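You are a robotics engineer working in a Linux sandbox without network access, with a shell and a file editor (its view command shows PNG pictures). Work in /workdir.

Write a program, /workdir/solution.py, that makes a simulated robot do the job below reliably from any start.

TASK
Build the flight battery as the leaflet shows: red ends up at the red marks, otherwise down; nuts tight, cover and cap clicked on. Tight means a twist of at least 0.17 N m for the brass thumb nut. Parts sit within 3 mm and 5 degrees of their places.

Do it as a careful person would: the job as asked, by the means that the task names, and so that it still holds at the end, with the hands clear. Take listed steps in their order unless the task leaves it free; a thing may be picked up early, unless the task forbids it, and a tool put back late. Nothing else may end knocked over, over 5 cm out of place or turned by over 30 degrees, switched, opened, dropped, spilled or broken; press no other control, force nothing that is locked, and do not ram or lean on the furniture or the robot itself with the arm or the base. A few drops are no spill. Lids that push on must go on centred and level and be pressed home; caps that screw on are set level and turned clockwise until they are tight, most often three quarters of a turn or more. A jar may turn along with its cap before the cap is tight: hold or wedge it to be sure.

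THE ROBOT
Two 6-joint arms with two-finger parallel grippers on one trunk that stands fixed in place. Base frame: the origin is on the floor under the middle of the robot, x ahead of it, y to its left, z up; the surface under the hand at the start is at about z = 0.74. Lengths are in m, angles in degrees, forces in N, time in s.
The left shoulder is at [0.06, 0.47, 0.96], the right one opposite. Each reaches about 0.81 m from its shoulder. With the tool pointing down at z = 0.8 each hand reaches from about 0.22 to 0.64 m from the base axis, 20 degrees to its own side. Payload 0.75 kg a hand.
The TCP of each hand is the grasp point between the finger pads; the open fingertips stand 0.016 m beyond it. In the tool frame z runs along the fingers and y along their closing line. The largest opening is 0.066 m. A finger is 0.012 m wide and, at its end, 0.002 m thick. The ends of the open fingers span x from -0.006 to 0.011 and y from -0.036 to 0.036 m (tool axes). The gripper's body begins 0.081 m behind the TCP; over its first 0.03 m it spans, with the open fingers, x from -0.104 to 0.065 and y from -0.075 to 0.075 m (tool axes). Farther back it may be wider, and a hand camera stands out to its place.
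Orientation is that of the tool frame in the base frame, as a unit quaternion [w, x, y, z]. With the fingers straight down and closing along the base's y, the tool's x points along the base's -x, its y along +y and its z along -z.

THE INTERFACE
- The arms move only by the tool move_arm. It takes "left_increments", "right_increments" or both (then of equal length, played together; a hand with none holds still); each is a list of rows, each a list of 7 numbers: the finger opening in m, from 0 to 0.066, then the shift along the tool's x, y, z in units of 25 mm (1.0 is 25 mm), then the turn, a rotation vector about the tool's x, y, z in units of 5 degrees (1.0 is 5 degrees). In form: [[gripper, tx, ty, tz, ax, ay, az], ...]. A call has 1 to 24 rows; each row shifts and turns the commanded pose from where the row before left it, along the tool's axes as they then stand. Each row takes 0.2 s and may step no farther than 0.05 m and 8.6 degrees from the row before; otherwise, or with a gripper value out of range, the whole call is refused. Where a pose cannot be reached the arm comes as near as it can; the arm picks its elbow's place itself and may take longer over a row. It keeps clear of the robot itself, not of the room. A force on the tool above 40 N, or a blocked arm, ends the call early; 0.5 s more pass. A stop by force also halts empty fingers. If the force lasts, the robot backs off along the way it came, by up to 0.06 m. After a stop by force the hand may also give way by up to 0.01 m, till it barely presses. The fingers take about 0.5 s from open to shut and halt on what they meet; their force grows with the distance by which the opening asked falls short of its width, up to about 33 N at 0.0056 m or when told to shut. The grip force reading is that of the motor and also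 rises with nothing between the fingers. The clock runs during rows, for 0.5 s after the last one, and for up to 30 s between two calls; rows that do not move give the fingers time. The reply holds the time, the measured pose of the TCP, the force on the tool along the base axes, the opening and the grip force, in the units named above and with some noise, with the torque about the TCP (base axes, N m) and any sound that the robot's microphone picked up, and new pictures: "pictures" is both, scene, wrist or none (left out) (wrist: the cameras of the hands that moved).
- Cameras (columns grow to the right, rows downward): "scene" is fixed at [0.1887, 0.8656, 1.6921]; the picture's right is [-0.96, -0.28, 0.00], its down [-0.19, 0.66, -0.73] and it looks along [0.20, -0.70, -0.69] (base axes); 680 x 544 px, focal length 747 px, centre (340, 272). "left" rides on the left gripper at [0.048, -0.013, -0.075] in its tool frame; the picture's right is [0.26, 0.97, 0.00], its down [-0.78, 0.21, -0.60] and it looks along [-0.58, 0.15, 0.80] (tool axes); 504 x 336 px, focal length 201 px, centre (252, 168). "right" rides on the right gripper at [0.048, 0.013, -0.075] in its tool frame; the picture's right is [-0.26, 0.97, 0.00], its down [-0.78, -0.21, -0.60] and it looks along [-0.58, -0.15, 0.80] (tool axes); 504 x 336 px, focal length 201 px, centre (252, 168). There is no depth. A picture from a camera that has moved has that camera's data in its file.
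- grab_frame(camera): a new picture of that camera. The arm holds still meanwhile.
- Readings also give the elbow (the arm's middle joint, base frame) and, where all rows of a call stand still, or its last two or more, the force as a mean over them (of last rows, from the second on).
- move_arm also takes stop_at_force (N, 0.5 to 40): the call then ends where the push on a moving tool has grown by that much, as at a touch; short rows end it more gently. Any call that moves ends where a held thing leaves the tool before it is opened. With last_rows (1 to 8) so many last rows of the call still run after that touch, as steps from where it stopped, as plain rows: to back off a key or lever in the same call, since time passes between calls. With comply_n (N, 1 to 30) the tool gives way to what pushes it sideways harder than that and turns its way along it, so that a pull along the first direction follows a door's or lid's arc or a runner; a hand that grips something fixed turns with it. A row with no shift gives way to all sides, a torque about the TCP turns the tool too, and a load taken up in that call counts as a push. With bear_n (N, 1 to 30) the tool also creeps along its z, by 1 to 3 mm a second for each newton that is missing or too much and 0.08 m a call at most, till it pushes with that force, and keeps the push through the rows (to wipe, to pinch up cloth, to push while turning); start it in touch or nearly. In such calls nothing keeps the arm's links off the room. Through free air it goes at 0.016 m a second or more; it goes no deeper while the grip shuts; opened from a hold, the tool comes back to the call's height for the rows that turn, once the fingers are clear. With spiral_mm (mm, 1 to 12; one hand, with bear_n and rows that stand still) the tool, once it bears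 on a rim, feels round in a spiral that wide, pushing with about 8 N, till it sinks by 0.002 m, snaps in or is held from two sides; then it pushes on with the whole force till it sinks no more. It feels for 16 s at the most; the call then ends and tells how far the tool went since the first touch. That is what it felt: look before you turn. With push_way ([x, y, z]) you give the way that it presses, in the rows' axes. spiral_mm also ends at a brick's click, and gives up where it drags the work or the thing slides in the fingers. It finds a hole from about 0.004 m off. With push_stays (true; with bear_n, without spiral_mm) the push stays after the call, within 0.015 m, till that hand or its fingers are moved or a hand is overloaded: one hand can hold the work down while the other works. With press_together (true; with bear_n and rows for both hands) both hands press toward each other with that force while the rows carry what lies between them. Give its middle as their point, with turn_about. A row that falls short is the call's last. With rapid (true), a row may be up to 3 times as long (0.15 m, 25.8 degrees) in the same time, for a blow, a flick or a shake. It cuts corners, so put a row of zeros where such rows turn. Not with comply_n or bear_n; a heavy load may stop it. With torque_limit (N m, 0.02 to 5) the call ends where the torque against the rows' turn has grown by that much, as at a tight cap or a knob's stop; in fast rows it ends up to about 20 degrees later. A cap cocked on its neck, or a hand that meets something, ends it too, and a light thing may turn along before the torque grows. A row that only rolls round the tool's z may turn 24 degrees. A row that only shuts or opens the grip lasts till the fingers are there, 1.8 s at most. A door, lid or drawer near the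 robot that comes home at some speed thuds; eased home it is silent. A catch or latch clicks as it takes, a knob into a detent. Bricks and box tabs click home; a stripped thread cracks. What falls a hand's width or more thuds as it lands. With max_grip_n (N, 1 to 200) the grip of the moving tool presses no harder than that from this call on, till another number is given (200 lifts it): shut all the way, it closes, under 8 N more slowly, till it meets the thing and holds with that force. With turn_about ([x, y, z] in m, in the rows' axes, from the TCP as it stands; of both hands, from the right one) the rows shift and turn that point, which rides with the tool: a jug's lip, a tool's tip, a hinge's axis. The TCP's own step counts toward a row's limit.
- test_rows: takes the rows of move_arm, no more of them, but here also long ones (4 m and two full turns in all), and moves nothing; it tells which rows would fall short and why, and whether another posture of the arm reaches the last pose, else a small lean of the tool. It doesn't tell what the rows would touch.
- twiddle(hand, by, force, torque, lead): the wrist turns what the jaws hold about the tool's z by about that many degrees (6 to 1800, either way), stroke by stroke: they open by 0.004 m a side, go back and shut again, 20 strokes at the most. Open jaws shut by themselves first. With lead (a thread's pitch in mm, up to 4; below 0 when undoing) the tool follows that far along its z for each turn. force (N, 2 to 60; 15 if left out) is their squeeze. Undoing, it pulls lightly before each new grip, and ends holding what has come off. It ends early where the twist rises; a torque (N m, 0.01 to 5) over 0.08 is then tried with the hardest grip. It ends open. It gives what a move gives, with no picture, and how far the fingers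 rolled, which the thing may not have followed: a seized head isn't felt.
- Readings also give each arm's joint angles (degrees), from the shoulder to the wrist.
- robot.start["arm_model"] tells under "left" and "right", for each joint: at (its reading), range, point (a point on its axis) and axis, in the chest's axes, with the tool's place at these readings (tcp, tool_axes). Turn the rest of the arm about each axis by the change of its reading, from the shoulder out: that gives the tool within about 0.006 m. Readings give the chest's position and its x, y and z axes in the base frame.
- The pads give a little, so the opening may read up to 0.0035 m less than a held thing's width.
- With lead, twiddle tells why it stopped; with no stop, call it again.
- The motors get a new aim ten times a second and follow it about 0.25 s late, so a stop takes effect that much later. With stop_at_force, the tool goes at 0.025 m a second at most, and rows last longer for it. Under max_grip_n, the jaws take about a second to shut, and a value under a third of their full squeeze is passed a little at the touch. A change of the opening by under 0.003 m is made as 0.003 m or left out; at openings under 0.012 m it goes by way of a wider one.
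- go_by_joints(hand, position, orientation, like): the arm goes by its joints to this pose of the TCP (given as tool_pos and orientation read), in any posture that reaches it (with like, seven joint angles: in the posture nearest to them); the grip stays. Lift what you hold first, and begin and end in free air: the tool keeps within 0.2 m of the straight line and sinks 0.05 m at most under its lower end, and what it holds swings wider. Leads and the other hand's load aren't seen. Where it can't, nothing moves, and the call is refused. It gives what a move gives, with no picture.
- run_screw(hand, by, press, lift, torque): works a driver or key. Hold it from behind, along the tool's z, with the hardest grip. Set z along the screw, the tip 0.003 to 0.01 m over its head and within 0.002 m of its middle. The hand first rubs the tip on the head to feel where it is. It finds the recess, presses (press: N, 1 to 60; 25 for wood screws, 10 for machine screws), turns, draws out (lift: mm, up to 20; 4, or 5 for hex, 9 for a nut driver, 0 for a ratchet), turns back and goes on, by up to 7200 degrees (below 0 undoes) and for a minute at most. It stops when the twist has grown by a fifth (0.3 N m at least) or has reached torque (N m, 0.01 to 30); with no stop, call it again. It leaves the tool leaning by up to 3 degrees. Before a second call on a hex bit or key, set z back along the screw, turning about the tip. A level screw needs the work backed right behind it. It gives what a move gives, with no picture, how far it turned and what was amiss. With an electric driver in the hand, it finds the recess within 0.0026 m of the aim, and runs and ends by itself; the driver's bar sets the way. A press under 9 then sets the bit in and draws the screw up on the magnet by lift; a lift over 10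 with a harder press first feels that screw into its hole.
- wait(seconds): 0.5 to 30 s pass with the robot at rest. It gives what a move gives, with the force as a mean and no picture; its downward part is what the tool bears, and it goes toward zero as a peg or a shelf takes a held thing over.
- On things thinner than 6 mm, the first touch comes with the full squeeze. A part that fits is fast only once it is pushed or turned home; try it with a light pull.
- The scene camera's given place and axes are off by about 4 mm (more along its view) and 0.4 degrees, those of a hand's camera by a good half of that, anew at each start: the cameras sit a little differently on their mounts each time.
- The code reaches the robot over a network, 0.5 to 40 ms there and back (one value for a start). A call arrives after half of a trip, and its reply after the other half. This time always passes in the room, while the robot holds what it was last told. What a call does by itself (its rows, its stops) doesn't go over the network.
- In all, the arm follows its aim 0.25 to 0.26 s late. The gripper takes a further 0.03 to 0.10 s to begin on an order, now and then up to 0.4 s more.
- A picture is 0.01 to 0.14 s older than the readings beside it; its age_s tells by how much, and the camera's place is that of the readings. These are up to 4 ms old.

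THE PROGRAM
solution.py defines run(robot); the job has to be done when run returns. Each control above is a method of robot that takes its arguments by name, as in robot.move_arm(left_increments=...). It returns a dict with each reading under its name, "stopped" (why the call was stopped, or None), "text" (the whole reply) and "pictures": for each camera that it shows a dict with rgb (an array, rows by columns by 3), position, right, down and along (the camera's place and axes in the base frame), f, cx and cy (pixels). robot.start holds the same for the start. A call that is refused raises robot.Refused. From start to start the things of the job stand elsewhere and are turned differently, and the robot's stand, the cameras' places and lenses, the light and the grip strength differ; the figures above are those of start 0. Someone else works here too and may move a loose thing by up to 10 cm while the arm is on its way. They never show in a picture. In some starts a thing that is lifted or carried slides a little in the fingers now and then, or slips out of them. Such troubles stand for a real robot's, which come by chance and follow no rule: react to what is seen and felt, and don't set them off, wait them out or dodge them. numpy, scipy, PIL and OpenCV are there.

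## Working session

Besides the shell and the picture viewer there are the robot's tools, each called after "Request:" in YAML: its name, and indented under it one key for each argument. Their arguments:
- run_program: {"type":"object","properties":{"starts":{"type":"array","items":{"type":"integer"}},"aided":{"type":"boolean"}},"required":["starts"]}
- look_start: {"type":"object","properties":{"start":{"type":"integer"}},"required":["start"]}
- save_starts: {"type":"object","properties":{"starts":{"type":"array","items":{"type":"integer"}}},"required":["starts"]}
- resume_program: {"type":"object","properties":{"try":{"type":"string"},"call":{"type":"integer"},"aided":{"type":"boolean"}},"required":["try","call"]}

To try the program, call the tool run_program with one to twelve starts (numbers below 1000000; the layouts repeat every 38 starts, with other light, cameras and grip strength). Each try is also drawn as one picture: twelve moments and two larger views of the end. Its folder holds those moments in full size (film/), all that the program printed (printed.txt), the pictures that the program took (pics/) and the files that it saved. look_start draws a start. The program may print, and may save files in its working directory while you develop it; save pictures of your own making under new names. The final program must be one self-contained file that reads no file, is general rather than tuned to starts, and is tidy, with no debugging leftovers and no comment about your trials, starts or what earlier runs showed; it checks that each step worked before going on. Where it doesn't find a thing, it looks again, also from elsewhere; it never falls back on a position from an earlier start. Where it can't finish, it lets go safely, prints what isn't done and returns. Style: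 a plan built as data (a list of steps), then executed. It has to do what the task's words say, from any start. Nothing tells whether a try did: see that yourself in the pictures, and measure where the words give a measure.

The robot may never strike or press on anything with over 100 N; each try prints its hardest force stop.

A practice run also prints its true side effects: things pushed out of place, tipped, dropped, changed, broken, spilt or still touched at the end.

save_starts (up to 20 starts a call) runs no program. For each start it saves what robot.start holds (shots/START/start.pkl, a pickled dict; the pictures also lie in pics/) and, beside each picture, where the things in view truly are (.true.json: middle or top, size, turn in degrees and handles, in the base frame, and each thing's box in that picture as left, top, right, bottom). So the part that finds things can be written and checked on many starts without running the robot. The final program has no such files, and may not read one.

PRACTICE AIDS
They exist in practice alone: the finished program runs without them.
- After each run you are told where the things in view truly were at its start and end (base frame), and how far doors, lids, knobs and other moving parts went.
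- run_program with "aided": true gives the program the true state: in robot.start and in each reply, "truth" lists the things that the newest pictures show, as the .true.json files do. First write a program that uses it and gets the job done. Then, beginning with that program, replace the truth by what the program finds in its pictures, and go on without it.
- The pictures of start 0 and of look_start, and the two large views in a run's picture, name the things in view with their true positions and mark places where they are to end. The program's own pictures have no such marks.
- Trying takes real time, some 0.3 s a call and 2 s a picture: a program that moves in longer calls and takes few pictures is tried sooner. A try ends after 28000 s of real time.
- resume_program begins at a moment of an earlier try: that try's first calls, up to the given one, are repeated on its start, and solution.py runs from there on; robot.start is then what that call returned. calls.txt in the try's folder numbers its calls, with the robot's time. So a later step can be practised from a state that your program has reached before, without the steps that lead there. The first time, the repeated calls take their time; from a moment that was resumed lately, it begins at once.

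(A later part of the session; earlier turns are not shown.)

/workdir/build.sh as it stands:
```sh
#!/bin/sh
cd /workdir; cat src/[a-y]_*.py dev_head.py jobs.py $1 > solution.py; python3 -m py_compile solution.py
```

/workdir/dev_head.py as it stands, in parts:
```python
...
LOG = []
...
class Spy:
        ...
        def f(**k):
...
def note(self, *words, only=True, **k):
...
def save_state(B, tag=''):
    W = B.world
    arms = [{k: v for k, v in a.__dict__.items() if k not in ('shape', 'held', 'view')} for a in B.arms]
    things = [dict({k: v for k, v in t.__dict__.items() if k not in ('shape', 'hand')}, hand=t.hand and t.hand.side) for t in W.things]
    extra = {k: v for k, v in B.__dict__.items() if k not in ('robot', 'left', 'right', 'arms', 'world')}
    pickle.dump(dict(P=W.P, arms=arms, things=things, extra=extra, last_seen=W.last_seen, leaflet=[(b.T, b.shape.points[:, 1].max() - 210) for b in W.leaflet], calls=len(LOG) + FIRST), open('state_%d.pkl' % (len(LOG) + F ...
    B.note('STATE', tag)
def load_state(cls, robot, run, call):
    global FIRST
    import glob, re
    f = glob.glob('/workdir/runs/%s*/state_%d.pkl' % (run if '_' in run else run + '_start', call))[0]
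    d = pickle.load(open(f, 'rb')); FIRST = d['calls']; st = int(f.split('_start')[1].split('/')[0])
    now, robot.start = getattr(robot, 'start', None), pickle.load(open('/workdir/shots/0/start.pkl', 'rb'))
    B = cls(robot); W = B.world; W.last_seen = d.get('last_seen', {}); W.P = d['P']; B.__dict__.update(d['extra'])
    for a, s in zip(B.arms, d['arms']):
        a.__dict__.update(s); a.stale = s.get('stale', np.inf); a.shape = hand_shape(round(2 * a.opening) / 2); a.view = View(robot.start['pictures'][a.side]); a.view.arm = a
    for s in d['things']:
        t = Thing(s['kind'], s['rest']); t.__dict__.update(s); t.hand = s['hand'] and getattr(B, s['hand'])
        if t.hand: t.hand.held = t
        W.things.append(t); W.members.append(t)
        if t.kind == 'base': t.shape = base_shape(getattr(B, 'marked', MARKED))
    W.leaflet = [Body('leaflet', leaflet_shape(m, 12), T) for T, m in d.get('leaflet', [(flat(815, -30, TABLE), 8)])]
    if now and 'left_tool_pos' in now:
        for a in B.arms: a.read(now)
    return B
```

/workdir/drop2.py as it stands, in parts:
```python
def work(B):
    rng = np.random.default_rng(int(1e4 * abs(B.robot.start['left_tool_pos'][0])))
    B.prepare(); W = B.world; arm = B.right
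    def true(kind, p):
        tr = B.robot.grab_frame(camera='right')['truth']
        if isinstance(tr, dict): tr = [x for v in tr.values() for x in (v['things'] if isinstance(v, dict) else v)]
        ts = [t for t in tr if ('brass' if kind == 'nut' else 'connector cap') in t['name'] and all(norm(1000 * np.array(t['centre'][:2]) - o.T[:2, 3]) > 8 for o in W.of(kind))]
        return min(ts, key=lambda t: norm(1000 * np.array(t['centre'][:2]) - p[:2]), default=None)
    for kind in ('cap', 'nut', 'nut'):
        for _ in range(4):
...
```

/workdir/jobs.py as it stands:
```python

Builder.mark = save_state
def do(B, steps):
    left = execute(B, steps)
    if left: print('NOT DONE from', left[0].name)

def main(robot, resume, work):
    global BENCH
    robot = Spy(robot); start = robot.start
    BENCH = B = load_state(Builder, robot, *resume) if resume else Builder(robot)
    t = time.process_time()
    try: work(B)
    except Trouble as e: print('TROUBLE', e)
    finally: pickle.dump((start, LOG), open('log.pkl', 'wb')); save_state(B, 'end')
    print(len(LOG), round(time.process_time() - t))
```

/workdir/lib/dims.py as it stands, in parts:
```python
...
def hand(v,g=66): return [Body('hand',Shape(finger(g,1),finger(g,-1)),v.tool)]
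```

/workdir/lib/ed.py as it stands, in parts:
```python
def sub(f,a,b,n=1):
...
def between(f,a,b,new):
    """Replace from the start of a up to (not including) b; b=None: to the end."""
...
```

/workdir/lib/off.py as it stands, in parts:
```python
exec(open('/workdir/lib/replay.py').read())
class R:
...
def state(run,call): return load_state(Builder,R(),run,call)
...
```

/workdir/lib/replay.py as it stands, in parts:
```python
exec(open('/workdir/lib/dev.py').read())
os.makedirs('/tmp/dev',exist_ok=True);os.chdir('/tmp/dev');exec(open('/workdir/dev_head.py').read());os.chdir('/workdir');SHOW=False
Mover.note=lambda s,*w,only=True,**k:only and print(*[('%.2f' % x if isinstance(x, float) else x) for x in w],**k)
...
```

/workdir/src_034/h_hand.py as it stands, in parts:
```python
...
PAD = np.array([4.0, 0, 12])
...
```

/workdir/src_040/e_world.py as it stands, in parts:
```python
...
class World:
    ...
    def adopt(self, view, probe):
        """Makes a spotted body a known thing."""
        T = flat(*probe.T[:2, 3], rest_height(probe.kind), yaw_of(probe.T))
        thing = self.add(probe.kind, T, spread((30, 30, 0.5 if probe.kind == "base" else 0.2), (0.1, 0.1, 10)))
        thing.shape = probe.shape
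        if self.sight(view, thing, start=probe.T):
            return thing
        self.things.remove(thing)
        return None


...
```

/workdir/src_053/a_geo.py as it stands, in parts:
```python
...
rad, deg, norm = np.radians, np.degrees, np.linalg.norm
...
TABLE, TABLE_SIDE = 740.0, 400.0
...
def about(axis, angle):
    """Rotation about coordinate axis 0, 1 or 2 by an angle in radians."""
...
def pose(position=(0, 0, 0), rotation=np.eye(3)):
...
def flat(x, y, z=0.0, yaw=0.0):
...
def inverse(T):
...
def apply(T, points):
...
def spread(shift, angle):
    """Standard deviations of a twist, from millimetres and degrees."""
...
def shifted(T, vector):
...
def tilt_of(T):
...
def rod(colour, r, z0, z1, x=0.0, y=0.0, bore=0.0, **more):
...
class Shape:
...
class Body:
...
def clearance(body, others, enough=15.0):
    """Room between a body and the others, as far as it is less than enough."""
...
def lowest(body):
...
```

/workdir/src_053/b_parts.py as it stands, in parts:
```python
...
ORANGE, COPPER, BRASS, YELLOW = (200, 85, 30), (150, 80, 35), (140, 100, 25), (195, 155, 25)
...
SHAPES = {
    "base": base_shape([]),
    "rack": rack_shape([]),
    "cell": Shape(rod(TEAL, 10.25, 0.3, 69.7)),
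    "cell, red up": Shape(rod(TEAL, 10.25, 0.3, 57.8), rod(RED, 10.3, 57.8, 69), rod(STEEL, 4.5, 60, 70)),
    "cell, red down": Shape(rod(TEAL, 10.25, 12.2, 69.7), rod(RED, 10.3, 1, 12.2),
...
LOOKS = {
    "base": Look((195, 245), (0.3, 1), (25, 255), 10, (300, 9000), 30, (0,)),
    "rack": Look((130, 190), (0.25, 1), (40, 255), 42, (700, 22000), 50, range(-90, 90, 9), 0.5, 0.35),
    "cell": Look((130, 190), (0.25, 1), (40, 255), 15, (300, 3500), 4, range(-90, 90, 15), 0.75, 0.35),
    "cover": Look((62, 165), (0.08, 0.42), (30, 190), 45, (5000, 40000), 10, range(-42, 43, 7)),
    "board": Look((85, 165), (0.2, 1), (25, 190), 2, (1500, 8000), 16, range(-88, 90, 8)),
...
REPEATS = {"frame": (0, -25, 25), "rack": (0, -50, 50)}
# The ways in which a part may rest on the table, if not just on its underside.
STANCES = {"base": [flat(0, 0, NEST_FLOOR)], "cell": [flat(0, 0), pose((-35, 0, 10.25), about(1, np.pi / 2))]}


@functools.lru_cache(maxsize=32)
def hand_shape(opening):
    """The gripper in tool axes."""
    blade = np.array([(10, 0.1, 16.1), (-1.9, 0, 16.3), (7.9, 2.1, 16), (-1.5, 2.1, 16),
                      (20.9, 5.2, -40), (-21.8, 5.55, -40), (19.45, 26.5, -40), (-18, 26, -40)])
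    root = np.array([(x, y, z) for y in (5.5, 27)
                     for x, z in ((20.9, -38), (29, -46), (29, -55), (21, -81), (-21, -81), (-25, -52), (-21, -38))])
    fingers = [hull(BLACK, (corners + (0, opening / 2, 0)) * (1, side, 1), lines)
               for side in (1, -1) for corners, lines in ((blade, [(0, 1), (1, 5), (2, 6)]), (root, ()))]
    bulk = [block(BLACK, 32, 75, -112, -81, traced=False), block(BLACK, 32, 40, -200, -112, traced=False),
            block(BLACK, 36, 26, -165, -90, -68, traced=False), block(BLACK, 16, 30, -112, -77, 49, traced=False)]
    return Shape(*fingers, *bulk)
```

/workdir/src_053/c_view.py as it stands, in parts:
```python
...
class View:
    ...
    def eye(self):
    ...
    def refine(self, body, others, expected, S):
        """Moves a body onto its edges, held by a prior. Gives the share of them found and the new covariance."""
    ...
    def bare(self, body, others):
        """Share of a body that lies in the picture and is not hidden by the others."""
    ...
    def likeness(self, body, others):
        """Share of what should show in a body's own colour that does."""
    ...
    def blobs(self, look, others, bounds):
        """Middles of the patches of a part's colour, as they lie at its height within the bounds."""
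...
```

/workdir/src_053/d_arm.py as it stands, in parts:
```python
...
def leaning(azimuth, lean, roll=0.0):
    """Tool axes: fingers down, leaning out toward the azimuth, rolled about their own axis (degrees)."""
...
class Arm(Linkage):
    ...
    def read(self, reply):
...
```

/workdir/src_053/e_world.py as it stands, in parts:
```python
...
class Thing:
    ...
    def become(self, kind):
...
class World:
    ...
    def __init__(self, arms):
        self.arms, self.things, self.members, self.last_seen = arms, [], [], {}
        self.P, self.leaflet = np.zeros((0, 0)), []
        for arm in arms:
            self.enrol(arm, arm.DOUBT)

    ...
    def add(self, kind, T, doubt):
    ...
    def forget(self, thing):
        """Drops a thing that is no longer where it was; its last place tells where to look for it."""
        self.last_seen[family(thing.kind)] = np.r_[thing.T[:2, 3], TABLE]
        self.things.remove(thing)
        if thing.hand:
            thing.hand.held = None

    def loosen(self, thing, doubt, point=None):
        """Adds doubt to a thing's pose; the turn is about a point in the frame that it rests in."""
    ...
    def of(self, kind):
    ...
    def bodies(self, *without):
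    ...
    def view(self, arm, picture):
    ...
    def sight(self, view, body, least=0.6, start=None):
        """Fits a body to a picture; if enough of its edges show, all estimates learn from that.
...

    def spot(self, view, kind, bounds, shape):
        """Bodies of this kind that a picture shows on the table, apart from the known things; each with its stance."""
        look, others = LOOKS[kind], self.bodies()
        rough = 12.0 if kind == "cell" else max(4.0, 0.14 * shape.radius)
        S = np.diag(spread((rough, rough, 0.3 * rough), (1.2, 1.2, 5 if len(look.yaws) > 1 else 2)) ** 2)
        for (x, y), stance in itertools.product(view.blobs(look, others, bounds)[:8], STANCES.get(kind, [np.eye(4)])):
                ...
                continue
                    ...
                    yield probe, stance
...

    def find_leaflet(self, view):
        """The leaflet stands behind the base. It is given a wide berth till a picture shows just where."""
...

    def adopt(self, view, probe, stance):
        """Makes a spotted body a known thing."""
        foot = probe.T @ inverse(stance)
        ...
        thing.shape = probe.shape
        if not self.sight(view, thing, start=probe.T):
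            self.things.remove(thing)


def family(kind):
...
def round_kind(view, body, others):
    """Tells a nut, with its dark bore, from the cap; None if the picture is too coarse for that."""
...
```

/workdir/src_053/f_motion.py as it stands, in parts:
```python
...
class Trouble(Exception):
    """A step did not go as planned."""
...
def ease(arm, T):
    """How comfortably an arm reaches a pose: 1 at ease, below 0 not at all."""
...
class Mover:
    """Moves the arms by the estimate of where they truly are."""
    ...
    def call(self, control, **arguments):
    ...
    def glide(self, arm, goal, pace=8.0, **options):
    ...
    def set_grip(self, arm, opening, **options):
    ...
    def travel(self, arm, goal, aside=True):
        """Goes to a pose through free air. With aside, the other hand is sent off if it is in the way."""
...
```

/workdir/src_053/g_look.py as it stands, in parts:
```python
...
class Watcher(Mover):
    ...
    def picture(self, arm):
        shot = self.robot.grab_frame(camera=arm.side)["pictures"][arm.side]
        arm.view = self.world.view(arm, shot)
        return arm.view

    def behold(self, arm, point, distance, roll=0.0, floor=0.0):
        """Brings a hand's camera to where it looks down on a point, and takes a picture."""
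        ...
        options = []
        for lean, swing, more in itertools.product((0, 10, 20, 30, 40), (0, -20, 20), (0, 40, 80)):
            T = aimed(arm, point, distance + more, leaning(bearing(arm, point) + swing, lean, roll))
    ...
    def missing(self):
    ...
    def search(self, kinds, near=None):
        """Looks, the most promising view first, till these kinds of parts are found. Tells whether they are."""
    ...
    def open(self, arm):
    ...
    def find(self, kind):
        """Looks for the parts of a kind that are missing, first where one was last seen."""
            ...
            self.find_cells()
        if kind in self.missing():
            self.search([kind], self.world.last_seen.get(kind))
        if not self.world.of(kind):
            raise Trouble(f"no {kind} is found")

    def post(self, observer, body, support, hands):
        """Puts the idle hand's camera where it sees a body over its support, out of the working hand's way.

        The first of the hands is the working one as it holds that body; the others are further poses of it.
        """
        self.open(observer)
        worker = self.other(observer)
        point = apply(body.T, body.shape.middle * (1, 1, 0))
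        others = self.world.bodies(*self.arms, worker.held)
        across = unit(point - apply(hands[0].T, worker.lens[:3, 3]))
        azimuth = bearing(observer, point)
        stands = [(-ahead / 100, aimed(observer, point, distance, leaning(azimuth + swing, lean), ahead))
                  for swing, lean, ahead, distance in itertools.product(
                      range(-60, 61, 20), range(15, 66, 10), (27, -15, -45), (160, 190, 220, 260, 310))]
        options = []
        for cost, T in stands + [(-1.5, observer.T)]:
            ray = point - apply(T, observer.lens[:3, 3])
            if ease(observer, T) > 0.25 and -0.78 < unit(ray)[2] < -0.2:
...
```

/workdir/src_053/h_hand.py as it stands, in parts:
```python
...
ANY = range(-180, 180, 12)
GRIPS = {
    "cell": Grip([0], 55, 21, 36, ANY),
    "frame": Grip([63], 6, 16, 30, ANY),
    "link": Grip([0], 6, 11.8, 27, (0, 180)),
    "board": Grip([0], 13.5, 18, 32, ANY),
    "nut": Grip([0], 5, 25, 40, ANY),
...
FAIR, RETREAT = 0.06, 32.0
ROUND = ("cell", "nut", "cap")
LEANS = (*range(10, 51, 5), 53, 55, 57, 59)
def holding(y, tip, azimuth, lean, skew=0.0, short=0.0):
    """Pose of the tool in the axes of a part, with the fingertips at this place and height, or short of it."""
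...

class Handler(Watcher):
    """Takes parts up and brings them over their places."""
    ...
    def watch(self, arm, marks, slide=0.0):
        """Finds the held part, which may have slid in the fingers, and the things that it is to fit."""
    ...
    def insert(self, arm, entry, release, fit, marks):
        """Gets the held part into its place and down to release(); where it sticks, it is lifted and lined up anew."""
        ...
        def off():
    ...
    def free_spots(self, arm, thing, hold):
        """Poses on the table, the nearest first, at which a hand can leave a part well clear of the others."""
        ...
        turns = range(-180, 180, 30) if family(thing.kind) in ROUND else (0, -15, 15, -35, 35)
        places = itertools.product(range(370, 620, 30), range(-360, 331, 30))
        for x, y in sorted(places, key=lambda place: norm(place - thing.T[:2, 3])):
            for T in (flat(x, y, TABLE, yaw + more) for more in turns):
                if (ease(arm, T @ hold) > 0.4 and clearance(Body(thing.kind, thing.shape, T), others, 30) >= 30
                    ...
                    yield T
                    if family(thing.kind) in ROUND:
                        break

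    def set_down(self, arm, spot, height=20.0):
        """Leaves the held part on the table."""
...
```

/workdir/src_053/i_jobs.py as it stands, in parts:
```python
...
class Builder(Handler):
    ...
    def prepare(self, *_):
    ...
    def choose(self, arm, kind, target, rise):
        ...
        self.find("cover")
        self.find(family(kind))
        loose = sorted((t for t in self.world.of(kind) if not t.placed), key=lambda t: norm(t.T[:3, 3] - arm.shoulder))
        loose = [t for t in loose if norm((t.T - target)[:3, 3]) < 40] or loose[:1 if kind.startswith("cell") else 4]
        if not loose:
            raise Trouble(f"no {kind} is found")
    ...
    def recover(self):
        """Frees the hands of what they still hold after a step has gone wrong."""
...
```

View /workdir/v/m.png

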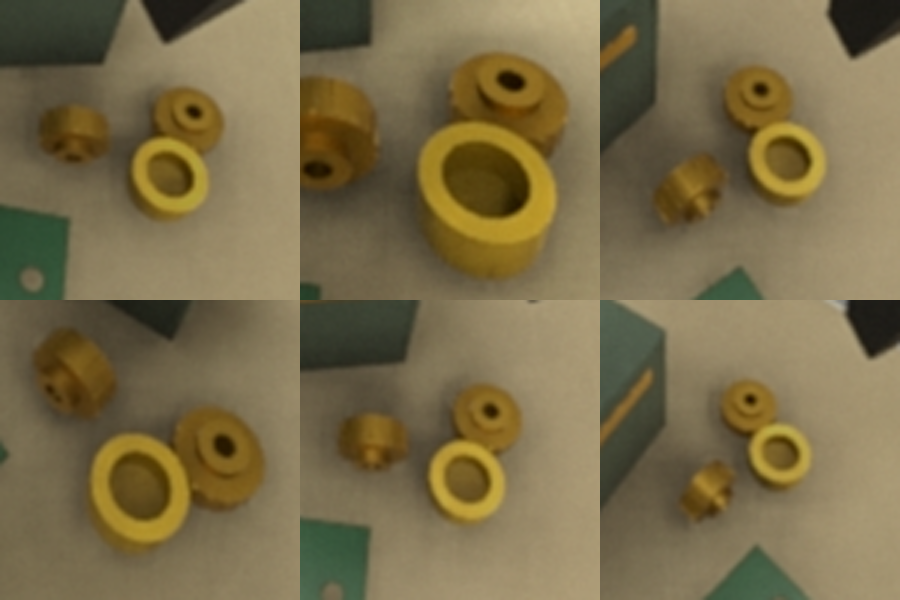

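```bash
cd /workdir && cat > e.py <<'EOF'
import sys; sys.path.insert(0,'/workdir/lib')
from ed import *
sub('b_parts.py','''about(1, np.pi / 2))]}
''','''about(1, np.pi / 2))]}

# A nut or the cap after a fall: its outline and hollow, which show in any light, and the tilts at which
# it may have come to rest, each with the head start that it gets when their fits are compared.
Fallen = collections.namedtuple("Fallen", "shape tilts")
FALLEN = {
    "nut": Fallen(Shape(rod(BRASS, 12.5, 4.5, 14, bore=3.3, shade=1), rod(BRASS, 7, 0, 5, bore=3.3, shade=1),
                        rod((49, 35, 9), 3.4, 1, 13, traced=False, shade=1)), {0: 0.05, 41: 0, 90: 0, 180: 0}),
    "cap": Fallen(Shape(rod(YELLOW, 12.25, 10, 14, shade=1), rod(YELLOW, 12.25, 0, 11, bore=7.9, shade=1),
                        rod((68, 54, 9), 8, 1, 11, traced=False, shade=1)), {0: 0, 90: 0.05, 180: 0.12}),
}


def tumbled(kind, tilt):
    """The stance of a fallen part whose top is tipped ahead by this angle."""
    shape, R = FALLEN[kind].shape, about(1, rad(tilt))
    T = pose(-R @ shape.middle * (1, 1, 0), R)
    return shifted(T, -lowest(Body(kind, shape, T)) * Z)
''')
sub('e_world.py','self.P, self.leaflet = np.zeros((0, 0)), []','self.P, self.leaflet, self.dropped = np.zeros((0, 0)), [], set()')
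sub('e_world.py','''        self.things.remove(thing)
        if thing.hand:
''','''        self.things.remove(thing)
        if thing.taken is not None:
            self.dropped.add(thing.kind)
        if thing.hand:
''')
between('e_world.py','    def spot(','    def find_leaflet','''    def trial(self, view, kind, shape, place, stance):
        """Fits a part that rests near a place in this stance. Gives the share of its edges that show, and that body."""
        look, others = LOOKS[kind], self.bodies()
        yaws = range(0, 360, 15) if kind in FALLEN and 1 < tilt_of(stance) < 179 else look.yaws
        rough = 12.0 if kind == "cell" else max(4.0, 0.14 * shape.radius)
        S = np.diag(spread((rough, rough, 0.3 * rough), (1.2, 1.2, 5 if len(yaws) > 1 else 2)) ** 2)
        guesses = [Body(kind, shape, flat(*place, TABLE, yaw) @ stance) for yaw in yaws]
        if max(view.bare(guess, others) for guess in guesses[::3]) < look.bare - 0.05:
            return 0.0, guesses[0]
        T = max((view.search(guess, others, S) for guess in guesses), key=lambda found: found[0])[1]
        probes = [Body(kind, shape, T @ flat(0, along)) for along in REPEATS.get(kind, [0])]
        return max(((view.refine(probe, others, probe.T, S)[0] or 0, probe) for probe in probes), key=lambda f: f[0])

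    def spot(self, view, kind, bounds, shape):
        """Bodies of this kind that a picture shows on the table, apart from the known things; each with its stance."""
        look, stances = LOOKS[kind], STANCES.get(kind, [np.eye(4)])
        if kind in FALLEN and kind in self.dropped:
            shape, stances = FALLEN[kind].shape, [tumbled(kind, tilt) for tilt in FALLEN[kind].tilts]
        for place, stance in itertools.product(view.blobs(look, self.bodies(), bounds)[:8], stances):
            others, (share, probe) = self.bodies(), self.trial(view, kind, shape, place, stance)
            view.last = share, view.bare(probe, others), view.likeness(probe, others)  # dev
            if share > 0.62 and view.bare(probe, others) > look.bare and view.likeness(probe, others) > look.likeness:
                if kind not in FALLEN or round_kind(view, probe, others) == kind or tilt_of(stance) > 1 and share > 0.8:
                    yield probe, stance

''')
sub('e_world.py','"""Makes a spotted body a known thing."""','"""Makes a spotted body a known thing. Gives that thing, or None if the picture does not bear it out."""')
sub('e_world.py','''        if not self.sight(view, thing, start=probe.T):
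            self.things.remove(thing)
''','''        if self.sight(view, thing, start=probe.T):
            return thing
        return self.things.remove(thing)
''')
sub('g_look.py','def behold(self, arm, point, distance, roll=0.0, floor=0.0):','def behold(self, arm, point, distance, roll=0.0, floor=0.0, leans=(0, 10, 20, 30, 40)):')
sub('g_look.py','itertools.product((0, 10, 20, 30, 40), (0, -20, 20), (0, 40, 80))','itertools.product(leans, (0, -20, 20), (0, 40, 80))')
sub('g_look.py','''        if not self.world.of(kind):
            raise Trouble(f"no {kind} is found")
''','''        if kind in self.missing():
            self.world.dropped.add(kind)
        if not self.world.of(kind):
            raise Trouble(f"no {kind} is found")

    def examine(self, thing):
        """Finds out, by close views from above and aslant, how a fallen part rests. Gives it anew."""
        world, kind, middle = self.world, thing.kind, apply(thing.T, thing.shape.middle)
        views = [self.behold(self.right, middle, 150, leans=leans) for leans in ((30, 40, 50), (0, 10, 20, 30, 40))]
        world.forget(thing)
        options = []
        for tilt, favour in FALLEN[kind].tilts.items():
            fits = [world.trial(view, kind, thing.shape, middle[:2], tumbled(kind, tilt)) for view in views]
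            options.append((np.mean([share for share, _ in fits]) + favour, tilt, fits[-1][1]))
            self.note("stance", tilt, *[float(share) for share, _ in fits], end=" | ")
        _, tilt, probe = max(options, key=lambda option: option[0])
        self.note("rests", tilt, probe.T[:3, 3], probe.T[:3, 2])
        thing = world.adopt(views[-1], probe, tumbled(kind, tilt))
        if not thing:
            raise Trouble(f"the {kind} is not where it was")
        return thing
''')
sub('h_hand.py','''        places = itertools.product(range(370, 620, 30), range(-360, 331, 30))
''','''        places, stance = itertools.product(range(370, 620, 30), range(-360, 331, 30)), np.eye(4)
        on_rim = thing.kind in FALLEN and not from_above(hold)
        if on_rim:
            stance = tumbled(thing.kind, 90) @ flat(0, 0, 0, -deg(np.arctan2(hold[1, 2], hold[0, 2])))
''')
sub('h_hand.py','for T in (flat(x, y, TABLE, yaw + more) for more in turns):','for T in (flat(x, y, TABLE, yaw + more) @ stance for more in turns):')
sub('h_hand.py','''                    if family(thing.kind) in ROUND:
                        break''','''                    if family(thing.kind) in ROUND and not on_rim:
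                        break''')
sub('h_hand.py','''class Handler(Watcher):''','''def from_above(hold):
    """Whether a hold is steep enough to set its part down upright."""
    return hold[2, 2] < -np.cos(rad(LEANS[-1] + 1))


class Handler(Watcher):''')
open('/workdir/src/h_hand.py','a').write('''
    def fallen_holds(self, arm, thing, T):
        """The holds that a hand has on a fallen part at T: first those that can set it upright, then by merit."""
        point, options = apply(T, 9.5 * Z), []
        point[2] = max(point[2], TABLE + 9.5)
        heading = deg(np.arctan2(T[1, 2], T[0, 2]))
        for side, lean in itertools.product(ANY if tilt_of(T) > 170 else (0, 180), range(-56, 57, 4)):
            R = leaning(heading + side, lean)
            hold = inverse(T) @ pose(point - R @ PAD, R)
            merit = self.merit(arm, T @ hold, GRIPS[thing.kind].opening, 35, thing)
            if merit > 0.2 and hold[2, 2] < 0.75:
                options.append((merit + 9 * from_above(hold) - hold[2, 2] / 2, hold))
        return [hold for _, hold in sorted(options, key=lambda option: -option[0])]

    def turn_over(self, thing):
        """Sets a fallen part upright or, if no grip allows that, on its rim such that the next grip will."""
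        arm = self.right
        for hold in self.fallen_holds(arm, thing, thing.T)[:12]:
            for spot in itertools.islice(self.free_spots(arm, thing, hold), 80):
                if from_above(hold) or any(map(from_above, self.fallen_holds(arm, thing, spot))):
                    self.note("turn over", deg(np.arccos(-hold[2, 2])), (thing.T @ hold)[:3, 2], spot[:3, 3], (spot @ hold)[:3, 2])
                    self.take(arm, thing, hold)
                    self.watch(arm, [], 1.0)
                    return self.set_down(arm, spot)
        raise Trouble(f"no grip suits the fallen {thing.kind}")

    def upend(self, thing):
        """Turns a fallen part till it is seen to stand upright."""
        for _ in range(4):
            thing = self.examine(thing)
            if tilt_of(thing.T) < 20:
                return thing.become(thing.kind)
            self.turn_over(thing)
        raise Trouble(f"the {thing.kind} does not stand upright")
''')
sub('i_jobs.py','''        self.find(family(kind))
''','''        self.find(family(kind))
        for fallen in [t for t in self.world.of(kind) if kind in FALLEN and t.shape is FALLEN[kind].shape]:
            self.upend(fallen)
''')
sub('/workdir/dev_head.py',"if k not in ('shape', 'hand')}, hand=","if k not in ('shape', 'hand')}, plain=t.kind in FALLEN and t.shape is FALLEN[t.kind].shape, hand=")
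sub('/workdir/dev_head.py',"        if t.hand: t.hand.held = t\n","        if t.hand: t.hand.held = t\n        if s.get('plain'): t.shape = FALLEN[t.kind].shape\n")
sub('/workdir/dev_head.py',"last_seen=W.last_seen,","last_seen=W.last_seen, dropped=W.dropped,")
sub('/workdir/dev_head.py',"W.P = d['P'];","W.P = d['P']; W.dropped = d.get('dropped', set());")
EOF
python3 e.py && cat > t26.py <<'EOF'
exec(open('/workdir/lib/off.py').read())
B=state('054_start9',80); W=B.world; arm=B.right
for t in list(W.things):
    if t.kind not in ('base','rack','cover'): W.things.remove(t)
print([(t.kind,t.T[:2,3]) for t in W.things])
class Done(Exception): pass
def take(arm,thing,hold): B.h=hold
B.take=take; B.watch=lambda *a:None
def sd(arm,spot): B.thing.rest=spot
B.set_down=sd
for x,y in ((520,-260),(600,-380),(680,-380),(450,-150)):
  for tilt,yaw in [(180,0),(41,0),(41,90),(41,180)]+[(90,a) for a in range(0,360,45)]:
    th=B.thing=W.add('nut',flat(x,y,TABLE,yaw)@tumbled('nut',tilt),spread(1,1)); th.shape=FALLEN['nut'].shape
    t=time.time(); out=[]
    Mover.note=lambda s,*w,**k:out.append('b%d %s -> %s %s'%(w[1],np.round(w[2],1),np.round(w[3][:2]),np.round(w[4],1)))
    try:
        while tilt_of(th.T)>20 and len(out)<4: B.turn_over(th)
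    except Trouble as e: out.append(str(e))
    print(x,y,tilt,yaw,'%.0fs'%(time.time()-t),' || '.join(out)); W.things.remove(th)
EOF
OMP_NUM_THREADS=1 python3 t26.py
```

```text
[('base', array([574.23, -32.91])), ('cover', array([ 639.89, -237.93])), ('rack', array([388.32, 183.06]))]
520 -260 180 0 1s b124 [ 0.6 -0.6 -0.6] -> [ 520. -263.] [-0.  -0.6 -0.8] || b34 [ 0.   0.8 -0.6] -> [ 520. -270.] [-0.   0.6 -0.8]
520 -260 41 0 0s b28 [-0.2  0.  -1. ] -> [ 520. -270.] [ 0.  -0.5 -0.9]
520 -260 41 90 0s b12 [-0.  -0.5 -0.9] -> [ 520. -270.] [ 0.  -0.2 -1. ]
520 -260 41 180 0s b21 [ 0.3 -0.  -0.9] -> [ 520. -270.] [ 0.4  0.  -0.9]
520 -260 90 0 0s b78 [-0.2  0.  -1. ] -> [ 527. -270.] [ 0.2  0.  -1. ] || b42 [ 0.7  0.  -0.7] -> [ 520. -270.] [ 0.7  0.  -0.7]
520 -260 90 45 0s b78 [-0.1 -0.1 -1. ] -> [ 525. -265.] [ 0.1  0.1 -1. ] || b42 [ 0.5  0.5 -0.7] -> [ 520. -270.] [ 0.2  0.6 -0.7]
520 -260 90 90 1s b62 [-0.  -0.5 -0.9] -> [ 520. -263.] [-0.   0.5 -0.9] || b34 [ 0.   0.8 -0.6] -> [ 520. -270.] [-0.   0.6 -0.8]
520 -260 90 135 0s b34 [ 0.6 -0.6 -0.6] -> [ 520. -270.] [ 0.4 -0.4 -0.8]
520 -260 90 180 0s b42 [ 0.7 -0.  -0.7] -> [ 520. -270.] [ 0.7  0.  -0.7]
520 -260 90 225 0s b42 [ 0.5  0.5 -0.7] -> [ 520. -270.] [ 0.2  0.6 -0.7]
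520 -260 90 270 0s b34 [ 0.   0.8 -0.6] -> [ 520. -240.] [-0.   0.6 -0.8]
520 -260 90 315 0s b65 [-0.3  0.3 -0.9] -> [ 525. -275.] [ 0.3 -0.3 -0.9] || b34 [ 0.6 -0.6 -0.6] -> [ 520. -270.] [ 0.4 -0.4 -0.8]
600 -380 180 0 3s b124 [ 0.7 -0.5 -0.6] -> [ 576. -354.] [ 0.3 -0.5 -0.8] || b70 [-0.2  0.3 -0.9] -> [ 581. -353.] [ 0.   0.3 -0.9] || b62 [ 0.   0.5 -0.9] -> [ 585. -355.] [ 0.3  0.3 -0.9] || b46 [ 0.5  0.5 -0.7] -> [ 580. -360.] [ 0.5 -0.5 -0.7]
600 -380 41 0 0s b41 [ 0.  0. -1.] -> [ 580. -360.] [ 0.6 -0.3 -0.8]
600 -380 41 90 0s b28 [-0.  -0.2 -1. ] -> [ 580. -360.] [ 0.2 -0.4 -0.9]
600 -380 41 180 0s b21 [ 0.3 -0.  -0.9] -> [ 580. -360.] [ 0.4  0.  -0.9]
600 -380 90 0 0s b90 [ 0.  0. -1.] -> [ 586. -356.] [ 0.  0. -1.] || b42 [ 0.6  0.4 -0.7] -> [ 580. -360.] [ 0.6 -0.3 -0.7]
600 -380 90 45 0s b86 [-0. -0. -1.] -> [ 585. -355.] [ 0.  0. -1.] || b46 [ 0.5  0.5 -0.7] -> [ 580. -360.] [ 0.5 -0.5 -0.7]
600 -380 90 90 1s b78 [-0.  -0.2 -1. ] -> [ 580. -353.] [-0.   0.2 -1. ] || b62 [ 0.   0.5 -0.9] -> [ 584. -366.] [ 0.2 -0.4 -0.9] || b34 [ 0.4 -0.7 -0.6] -> [ 580. -360.] [ 0.5 -0.3 -0.8]
600 -380 90 135 0s b34 [ 0.6 -0.6 -0.6] -> [ 580. -360.] [ 0.4 -0.4 -0.8]
600 -380 90 180 0s b70 [ 0.3 -0.  -0.9] -> [ 584. -366.] [ 0.2 -0.3 -0.9] || b34 [ 0.4 -0.7 -0.6] -> [ 580. -360.] [ 0.5 -0.3 -0.8]
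600 -380 90 225 1s b61 [ 0.3  0.3 -0.9] -> [ 585. -365.] [ 0.3 -0.3 -0.9] || b34 [ 0.6 -0.6 -0.6] -> [ 580. -360.] [ 0.4 -0.4 -0.8]
600 -380 90 270 1s b62 [ 0.   0.5 -0.9] -> [ 584. -366.] [ 0.2 -0.4 -0.9] || b34 [ 0.4 -0.7 -0.6] -> [ 580. -360.] [ 0.5 -0.3 -0.8]
600 -380 90 315 0s b82 [-0.1  0.1 -1. ] -> [ 585. -365.] [ 0.1 -0.1 -1. ] || b34 [ 0.6 -0.6 -0.6] -> [ 580. -360.] [ 0.4 -0.4 -0.8]
680 -380 180 0 0s no grip suits the fallen nut
680 -380 41 0 0s b57 [ 0.3  0.  -1. ] -> [ 580. -360.] [ 0.7 -0.4 -0.5]
680 -380 41 90 0s no grip suits the fallen nut
680 -380 41 180 0s b17 [ 0.4 -0.  -0.9] -> [ 580. -360.] [ 0.3  0.  -1. ]
680 -380 90 0 1s b114 [ 0.4  0.  -0.9] -> [ 576. -354.] [ 0.2 -0.4 -0.9] || b70 [-0.2  0.3 -0.9] -> [ 584. -366.] [ 0.2 -0.3 -0.9] || b34 [ 0.4 -0.7 -0.6] -> [ 580. -360.] [ 0.5 -0.3 -0.8]
680 -380 90 45 1s b118 [ 0.3  0.3 -0.9] -> [ 548. -353.] [ 0.1 -0.5 -0.9] || b62 [-0.1  0.5 -0.9] -> [ 552. -367.] [ 0.1 -0.5 -0.9] || b42 [ 0.2 -0.7 -0.7] -> [ 550. -360.] [ 0.2 -0.6 -0.7]
680 -380 90 90 0s no grip suits the fallen nut
680 -380 90 135 0s no grip suits the fallen nut
680 -380 90 180 0s b58 [ 0.5 -0.  -0.8] -> [ 580. -360.] [ 0.7 -0.4 -0.5]
680 -380 90 225 1s b61 [ 0.3  0.3 -0.9] -> [ 585. -365.] [ 0.3 -0.3 -0.9] || b34 [ 0.6 -0.6 -0.6] -> [ 580. -360.] [ 0.4 -0.4 -0.8]
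680 -380 90 270 0s no grip suits the fallen nut
680 -380 90 315 0s b106 [ 0.2 -0.2 -1. ] -> [ 585. -365.] [-0.2  0.2 -1. ] || b34 [ 0.6 -0.6 -0.6] -> [ 580. -360.] [ 0.4 -0.4 -0.8]
450 -150 180 0 1s b124 [ 0.7 -0.5 -0.6] -> [ 456. -144.] [ 0.3 -0.5 -0.8] || b37 [-0.4  0.7 -0.6] -> [ 460. -150.] [-0.3  0.5 -0.8]
450 -150 41 0 0s b25 [-0.3  0.  -1. ] -> [ 460. -150.] [-0.4 -0.  -0.9]
450 -150 41 90 0s b21 [-0.  -0.3 -0.9] -> [ 460. -150.] [ 0.  -0.4 -0.9]
450 -150 41 180 0s b21 [ 0.3 -0.  -0.9] -> [ 460. -150.] [ 0.4  0.  -0.9]
450 -150 90 0 0s b74 [-0.3  0.  -1. ] -> [ 437. -150.] [ 0.3  0.  -1. ] || b34 [ 0.8 -0.  -0.6] -> [ 430. -150.] [ 0.6  0.  -0.8]
450 -150 90 45 0s b78 [-0.1 -0.1 -1. ] -> [ 462. -143.] [ 0.1  0.2 -1. ] || b34 [ 0.2  0.8 -0.6] -> [ 460. -150.] [ 0.1  0.5 -0.8]
450 -150 90 90 0s b70 [-0.  -0.3 -0.9] -> [ 460. -143.] [-0.   0.3 -0.9] || b34 [ 0.   0.8 -0.6] -> [ 460. -150.] [-0.   0.6 -0.8]
450 -150 90 135 0s b37 [ 0.6 -0.6 -0.6] -> [ 460. -150.] [ 0.4 -0.4 -0.8]
450 -150 90 180 0s b34 [ 0.8 -0.  -0.6] -> [ 460. -150.] [ 0.6  0.  -0.8]
450 -150 90 225 0s b74 [ 0.2  0.2 -1. ] -> [ 462. -157.] [ 0.1 -0.3 -1. ] || b57 [ 0.1 -0.5 -0.8] -> [ 460. -150.] [ 0.6 -0.6 -0.5]
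450 -150 90 270 0s b34 [ 0.   0.8 -0.6] -> [ 460. -150.] [-0.   0.6 -0.8]
450 -150 90 315 0s b54 [-0.4  0.4 -0.8] -> [ 460. -150.] [ 0.6 -0.6 -0.6]
```

```bash
cd /workdir && cat > e.py <<'EOF'
import sys; sys.path.insert(0,'/workdir/lib')
from ed import *
between('h_hand.py','def from_above','class Handler','''def steep(T):
    """Whether the tool points down steeply enough for the hand's body to clear a level top."""
    return T[2, 2] < -np.cos(rad(LEANS[-1] + 1)) and T[2, 0] < np.sin(rad(37))


def on_rim(kind, hold):
    """The stance of a fallen part on its rim, with this hold on its upper side."""
    return tumbled(kind, 90) @ flat(0, 0, 0, -deg(np.arctan2(hold[1, 2], hold[0, 2])))


''')
between('h_hand.py','        places, stance = ','        for x, y in sorted(places','''        upright = steep(hold) or thing.kind not in FALLEN
        stance = np.eye(4) if upright else on_rim(thing.kind, hold)
        places = itertools.product(range(370, 620, 30), range(-360, 331, 30))
''')
sub('h_hand.py','in ROUND and not on_rim:','in ROUND and upright:')
between('h_hand.py','    def fallen_holds','    def upend','''    def fallen_holds(self, arm, thing, T):
        """The holds that a hand has on a fallen part at T: first those that can set it upright, then by merit."""
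        point, options = apply(T, 9.5 * Z), []
        point[2] = max(point[2], TABLE + 9.5)
        heading = deg(np.arctan2(T[1, 2], T[0, 2]))
        for side, lean in itertools.product(ANY if tilt_of(T) > 170 else (0, 180), range(-35, 56, 5)):
            R = leaning(heading + side, lean)
            hold = inverse(T) @ pose(point - R @ PAD, R)
            if steep(hold) or steep(on_rim(thing.kind, hold) @ hold):
                options.append((steep(hold), self.merit(arm, T @ hold, GRIPS[thing.kind].opening, 35, thing), hold))
        return [hold for _, merit, hold in sorted(options, key=lambda o: o[:2], reverse=True) if merit > 0.15]

    def turn_over(self, thing):
        """Sets a fallen part upright or, if no grip allows that, on its rim such that the next grip will."""
        arm = self.right
        for hold in self.fallen_holds(arm, thing, thing.T):
            for spot in itertools.islice(self.free_spots(arm, thing, hold), 200):
                if steep(hold) or any(map(steep, self.fallen_holds(arm, thing, spot))):
                    self.note("turn over", deg(np.arccos(-hold[2, 2])), (thing.T @ hold)[:3, 2], spot[:3, 3], (spot @ hold)[:3, 2])
                    self.take(arm, thing, hold)
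                    self.watch(arm, [], 1.0)
                    return self.set_down(arm, spot)
        raise Trouble(f"no grip suits the fallen {thing.kind}")

''')
sub('g_look.py','world.trial(view, kind, thing.shape, middle[:2], tumbled(kind, tilt))','world.trial(view, kind, FALLEN[kind].shape, middle[:2], tumbled(kind, tilt))')
sub('i_jobs.py','''        for fallen in [t for t in self.world.of(kind) if kind in FALLEN and t.shape is FALLEN[kind].shape]:
            self.upend(fallen)
''','''        for part in self.world.of(kind) if kind in FALLEN else ():
            if not part.placed and (part.shape is FALLEN[kind].shape or tilt_of(part.T) > 20):
                self.upend(part)
''')
EOF
python3 e.py && OMP_NUM_THREADS=1 python3 t26.py | sed 's/\[[^]]*\] -> //g; s/\] \[[^]]*\]/]/g'
```

```text
[('base', array([574.23, -32.91])), ('cover', array([ 639.89, -237.93])), ('rack', array([388.32, 183.06]))]
520 -260 180 0 0s b145 [ 520. -277.] || b55 [ 520. -270.]
520 -260 41 0 0s b45 [ 520. -270.]
520 -260 41 90 0s b41 [ 520. -270.]
520 -260 41 180 0s b36 [ 520. -270.]
520 -260 90 0 0s b95 [ 527. -270.] || b35 [ 520. -270.]
520 -260 90 45 0s b85 [ 525. -265.] || b35 [ 520. -270.]
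520 -260 90 90 0s b90 [ 520. -263.] || b55 [ 520. -270.]
520 -260 90 135 0s b55 [ 520. -270.]
520 -260 90 180 0s b35 [ 520. -270.]
520 -260 90 225 0s b35 [ 520. -270.]
520 -260 90 270 0s b55 [ 520. -240.]
520 -260 90 315 0s b90 [ 525. -275.] || b54 [ 520. -270.]
600 -380 180 0 0s b145 [ 514. -356.] || b55 [ 520. -360.]
600 -380 41 0 0s b50 [ 580. -360.]
600 -380 41 90 0s b41 [ 580. -360.]
600 -380 41 180 0s b31 [ 580. -360.]
600 -380 90 0 0s b100 [ 584. -366.] || b35 [ 580. -360.]
600 -380 90 45 0s b85 [ 585. -365.] || b55 [ 580. -360.]
600 -380 90 90 0s b90 [ 584. -366.] || b35 [ 580. -360.]
600 -380 90 135 0s b55 [ 580. -360.]
600 -380 90 180 0s b80 [ 584. -366.] || b35 [ 580. -360.]
600 -380 90 225 0s b95 [ 585. -365.] || b54 [ 580. -360.]
600 -380 90 270 0s b90 [ 584. -366.] || b35 [ 580. -360.]
600 -380 90 315 0s b90 [ 585. -365.] || b54 [ 580. -360.]
680 -380 180 0 0s b145 [ 546. -294.] || b55 [ 550. -300.]
680 -380 41 0 0s b55 [ 580. -360.]
680 -380 41 90 0s no grip suits the fallen nut
680 -380 41 180 0s b21 [ 580. -360.]
680 -380 90 0 0s b115 [ 584. -366.] || b35 [ 580. -360.]
680 -380 90 45 0s b119 [ 552. -367.] || b55 [ 550. -360.]
680 -380 90 90 0s no grip suits the fallen nut
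680 -380 90 135 0s no grip suits the fallen nut
680 -380 90 180 0s b55 [ 580. -360.]
680 -380 90 225 0s b65 [ 585. -365.] || b54 [ 580. -360.]
680 -380 90 270 0s no grip suits the fallen nut
680 -380 90 315 0s no grip suits the fallen nut
450 -150 180 0 0s b145 [ 464. -156.] || b55 [ 460. -150.]
450 -150 41 0 0s b41 [ 460. -150.]
450 -150 41 90 0s b41 [ 460. -150.]
450 -150 41 180 0s b41 [ 460. -150.]
450 -150 90 0 0s b90 [ 437. -150.] || b55 [ 430. -150.]
450 -150 90 45 0s b80 [ 462. -143.] || b55 [ 460. -150.]
450 -150 90 90 0s b90 [ 460. -143.] || b55 [ 460. -150.]
450 -150 90 135 0s b55 [ 460. -150.]
450 -150 90 180 0s b55 [ 460. -150.]
450 -150 90 225 0s b100 [ 462. -157.] || b54 [ 460. -150.]
450 -150 90 270 0s b55 [ 460. -150.]
450 -150 90 315 0s b55 [ 460. -150.]
```

```bash
cd /workdir && cat > drop3.py <<'EOF'
def work(B):
    rng = np.random.default_rng(int(1e4 * abs(B.robot.start['left_tool_pos'][0])))
    B.prepare(); W = B.world; arm = B.right
    def true(kind, p):
        tr = [l for l in LOG if l['name'] == 'grab_frame'][-1]['o']['truth']
        if isinstance(tr, dict): tr = [x for v in tr.values() for x in (v['things'] if isinstance(v, dict) else v)]
        ts = [t for t in tr if ('brass' if kind == 'nut' else 'connector cap') in t['name'] and norm(1000 * np.array(t['centre'][:2]) - p[:2]) < 25]
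        return min(ts, key=lambda t: norm(1000 * np.array(t['centre'][:2]) - p[:2]))['tilt'] if ts else '?'
    ex = B.examine
    def examine(thing):
        p = thing.T[:3, 3]; t = None
        try: t = ex(thing)
        finally: print('%s/%s@%d' % (t and int(round(tilt_of(t.T))), true(thing.kind, p), len(LOG)), end=' '); save_state(B, 'examined')
        return t
    B.examine = examine
    for kind in ('nut', 'cap', 'nut', 'nut', 'cap', 'nut'):
        try:
            thing = max(W.of(kind), key=lambda t: len(B.fallen_holds(arm, t, t.T)) + 3 * rng.random(), default=None)
            if thing is None or tilt_of(thing.T) > 20 or thing.shape is not SHAPES[kind]: print(kind, 'skipped'); continue
            holds = [holding(0, GRIPS[kind].tip, az, 55) for az in ANY]
            hold = max(holds, key=lambda h: B.merit(arm, thing.T @ h, 40, 35, thing))
            if B.merit(arm, thing.T @ hold, 40, 35, thing) < FAIR: print(kind, 'no grip'); continue
            st = on_rim(kind, hold) if rng.random() < 0.8 else np.eye(4)
            others = W.bodies(thing, *B.arms)
            spots = [flat(x, y, TABLE, yaw) @ st for x in range(430, 600, 25) for y in range(-340, -100, 25) for yaw in range(0, 360, 20)]
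            spots = [T for T in spots if ease(arm, T @ hold) > .3 and ease(arm, shifted(T, 60 * Z) @ hold) > .2]
            room = np.array([clearance(Body(kind, thing.shape, T), others, 70) for T in spots])
            spot = spots[np.argmax(room + 25 * rng.random(len(room)))]
            B.take(arm, thing, hold)
            B.travel(arm, shifted(spot, rng.uniform(25, 70) * Z) @ inverse(thing.rest))
            W.forget(thing); B.set_grip(arm, 36); B.call('wait', seconds=3)
            B.glide(arm, shifted(arm.T, 25 * Z), 6)
            print(kind, end=': '); save_state(B, 'dropped')
            for attempt in range(3):
                try:
                    B.recover(); B.find(kind)
                    for part in W.of(kind):
                        if part.shape is FALLEN[kind].shape or tilt_of(part.T) > 20: B.upend(part)
                    print('ok' if kind not in B.missing() else 'MISSING'); break
                except Trouble as e: print('(%s)' % e, end=' ')
            else: print('FAILED')
        except Trouble as e: print(kind, 'TROUBLE', e); B.recover()
def run(robot): main(robot, None, work)
EOF
./build.sh drop3.py
```

```text
(no output)
```

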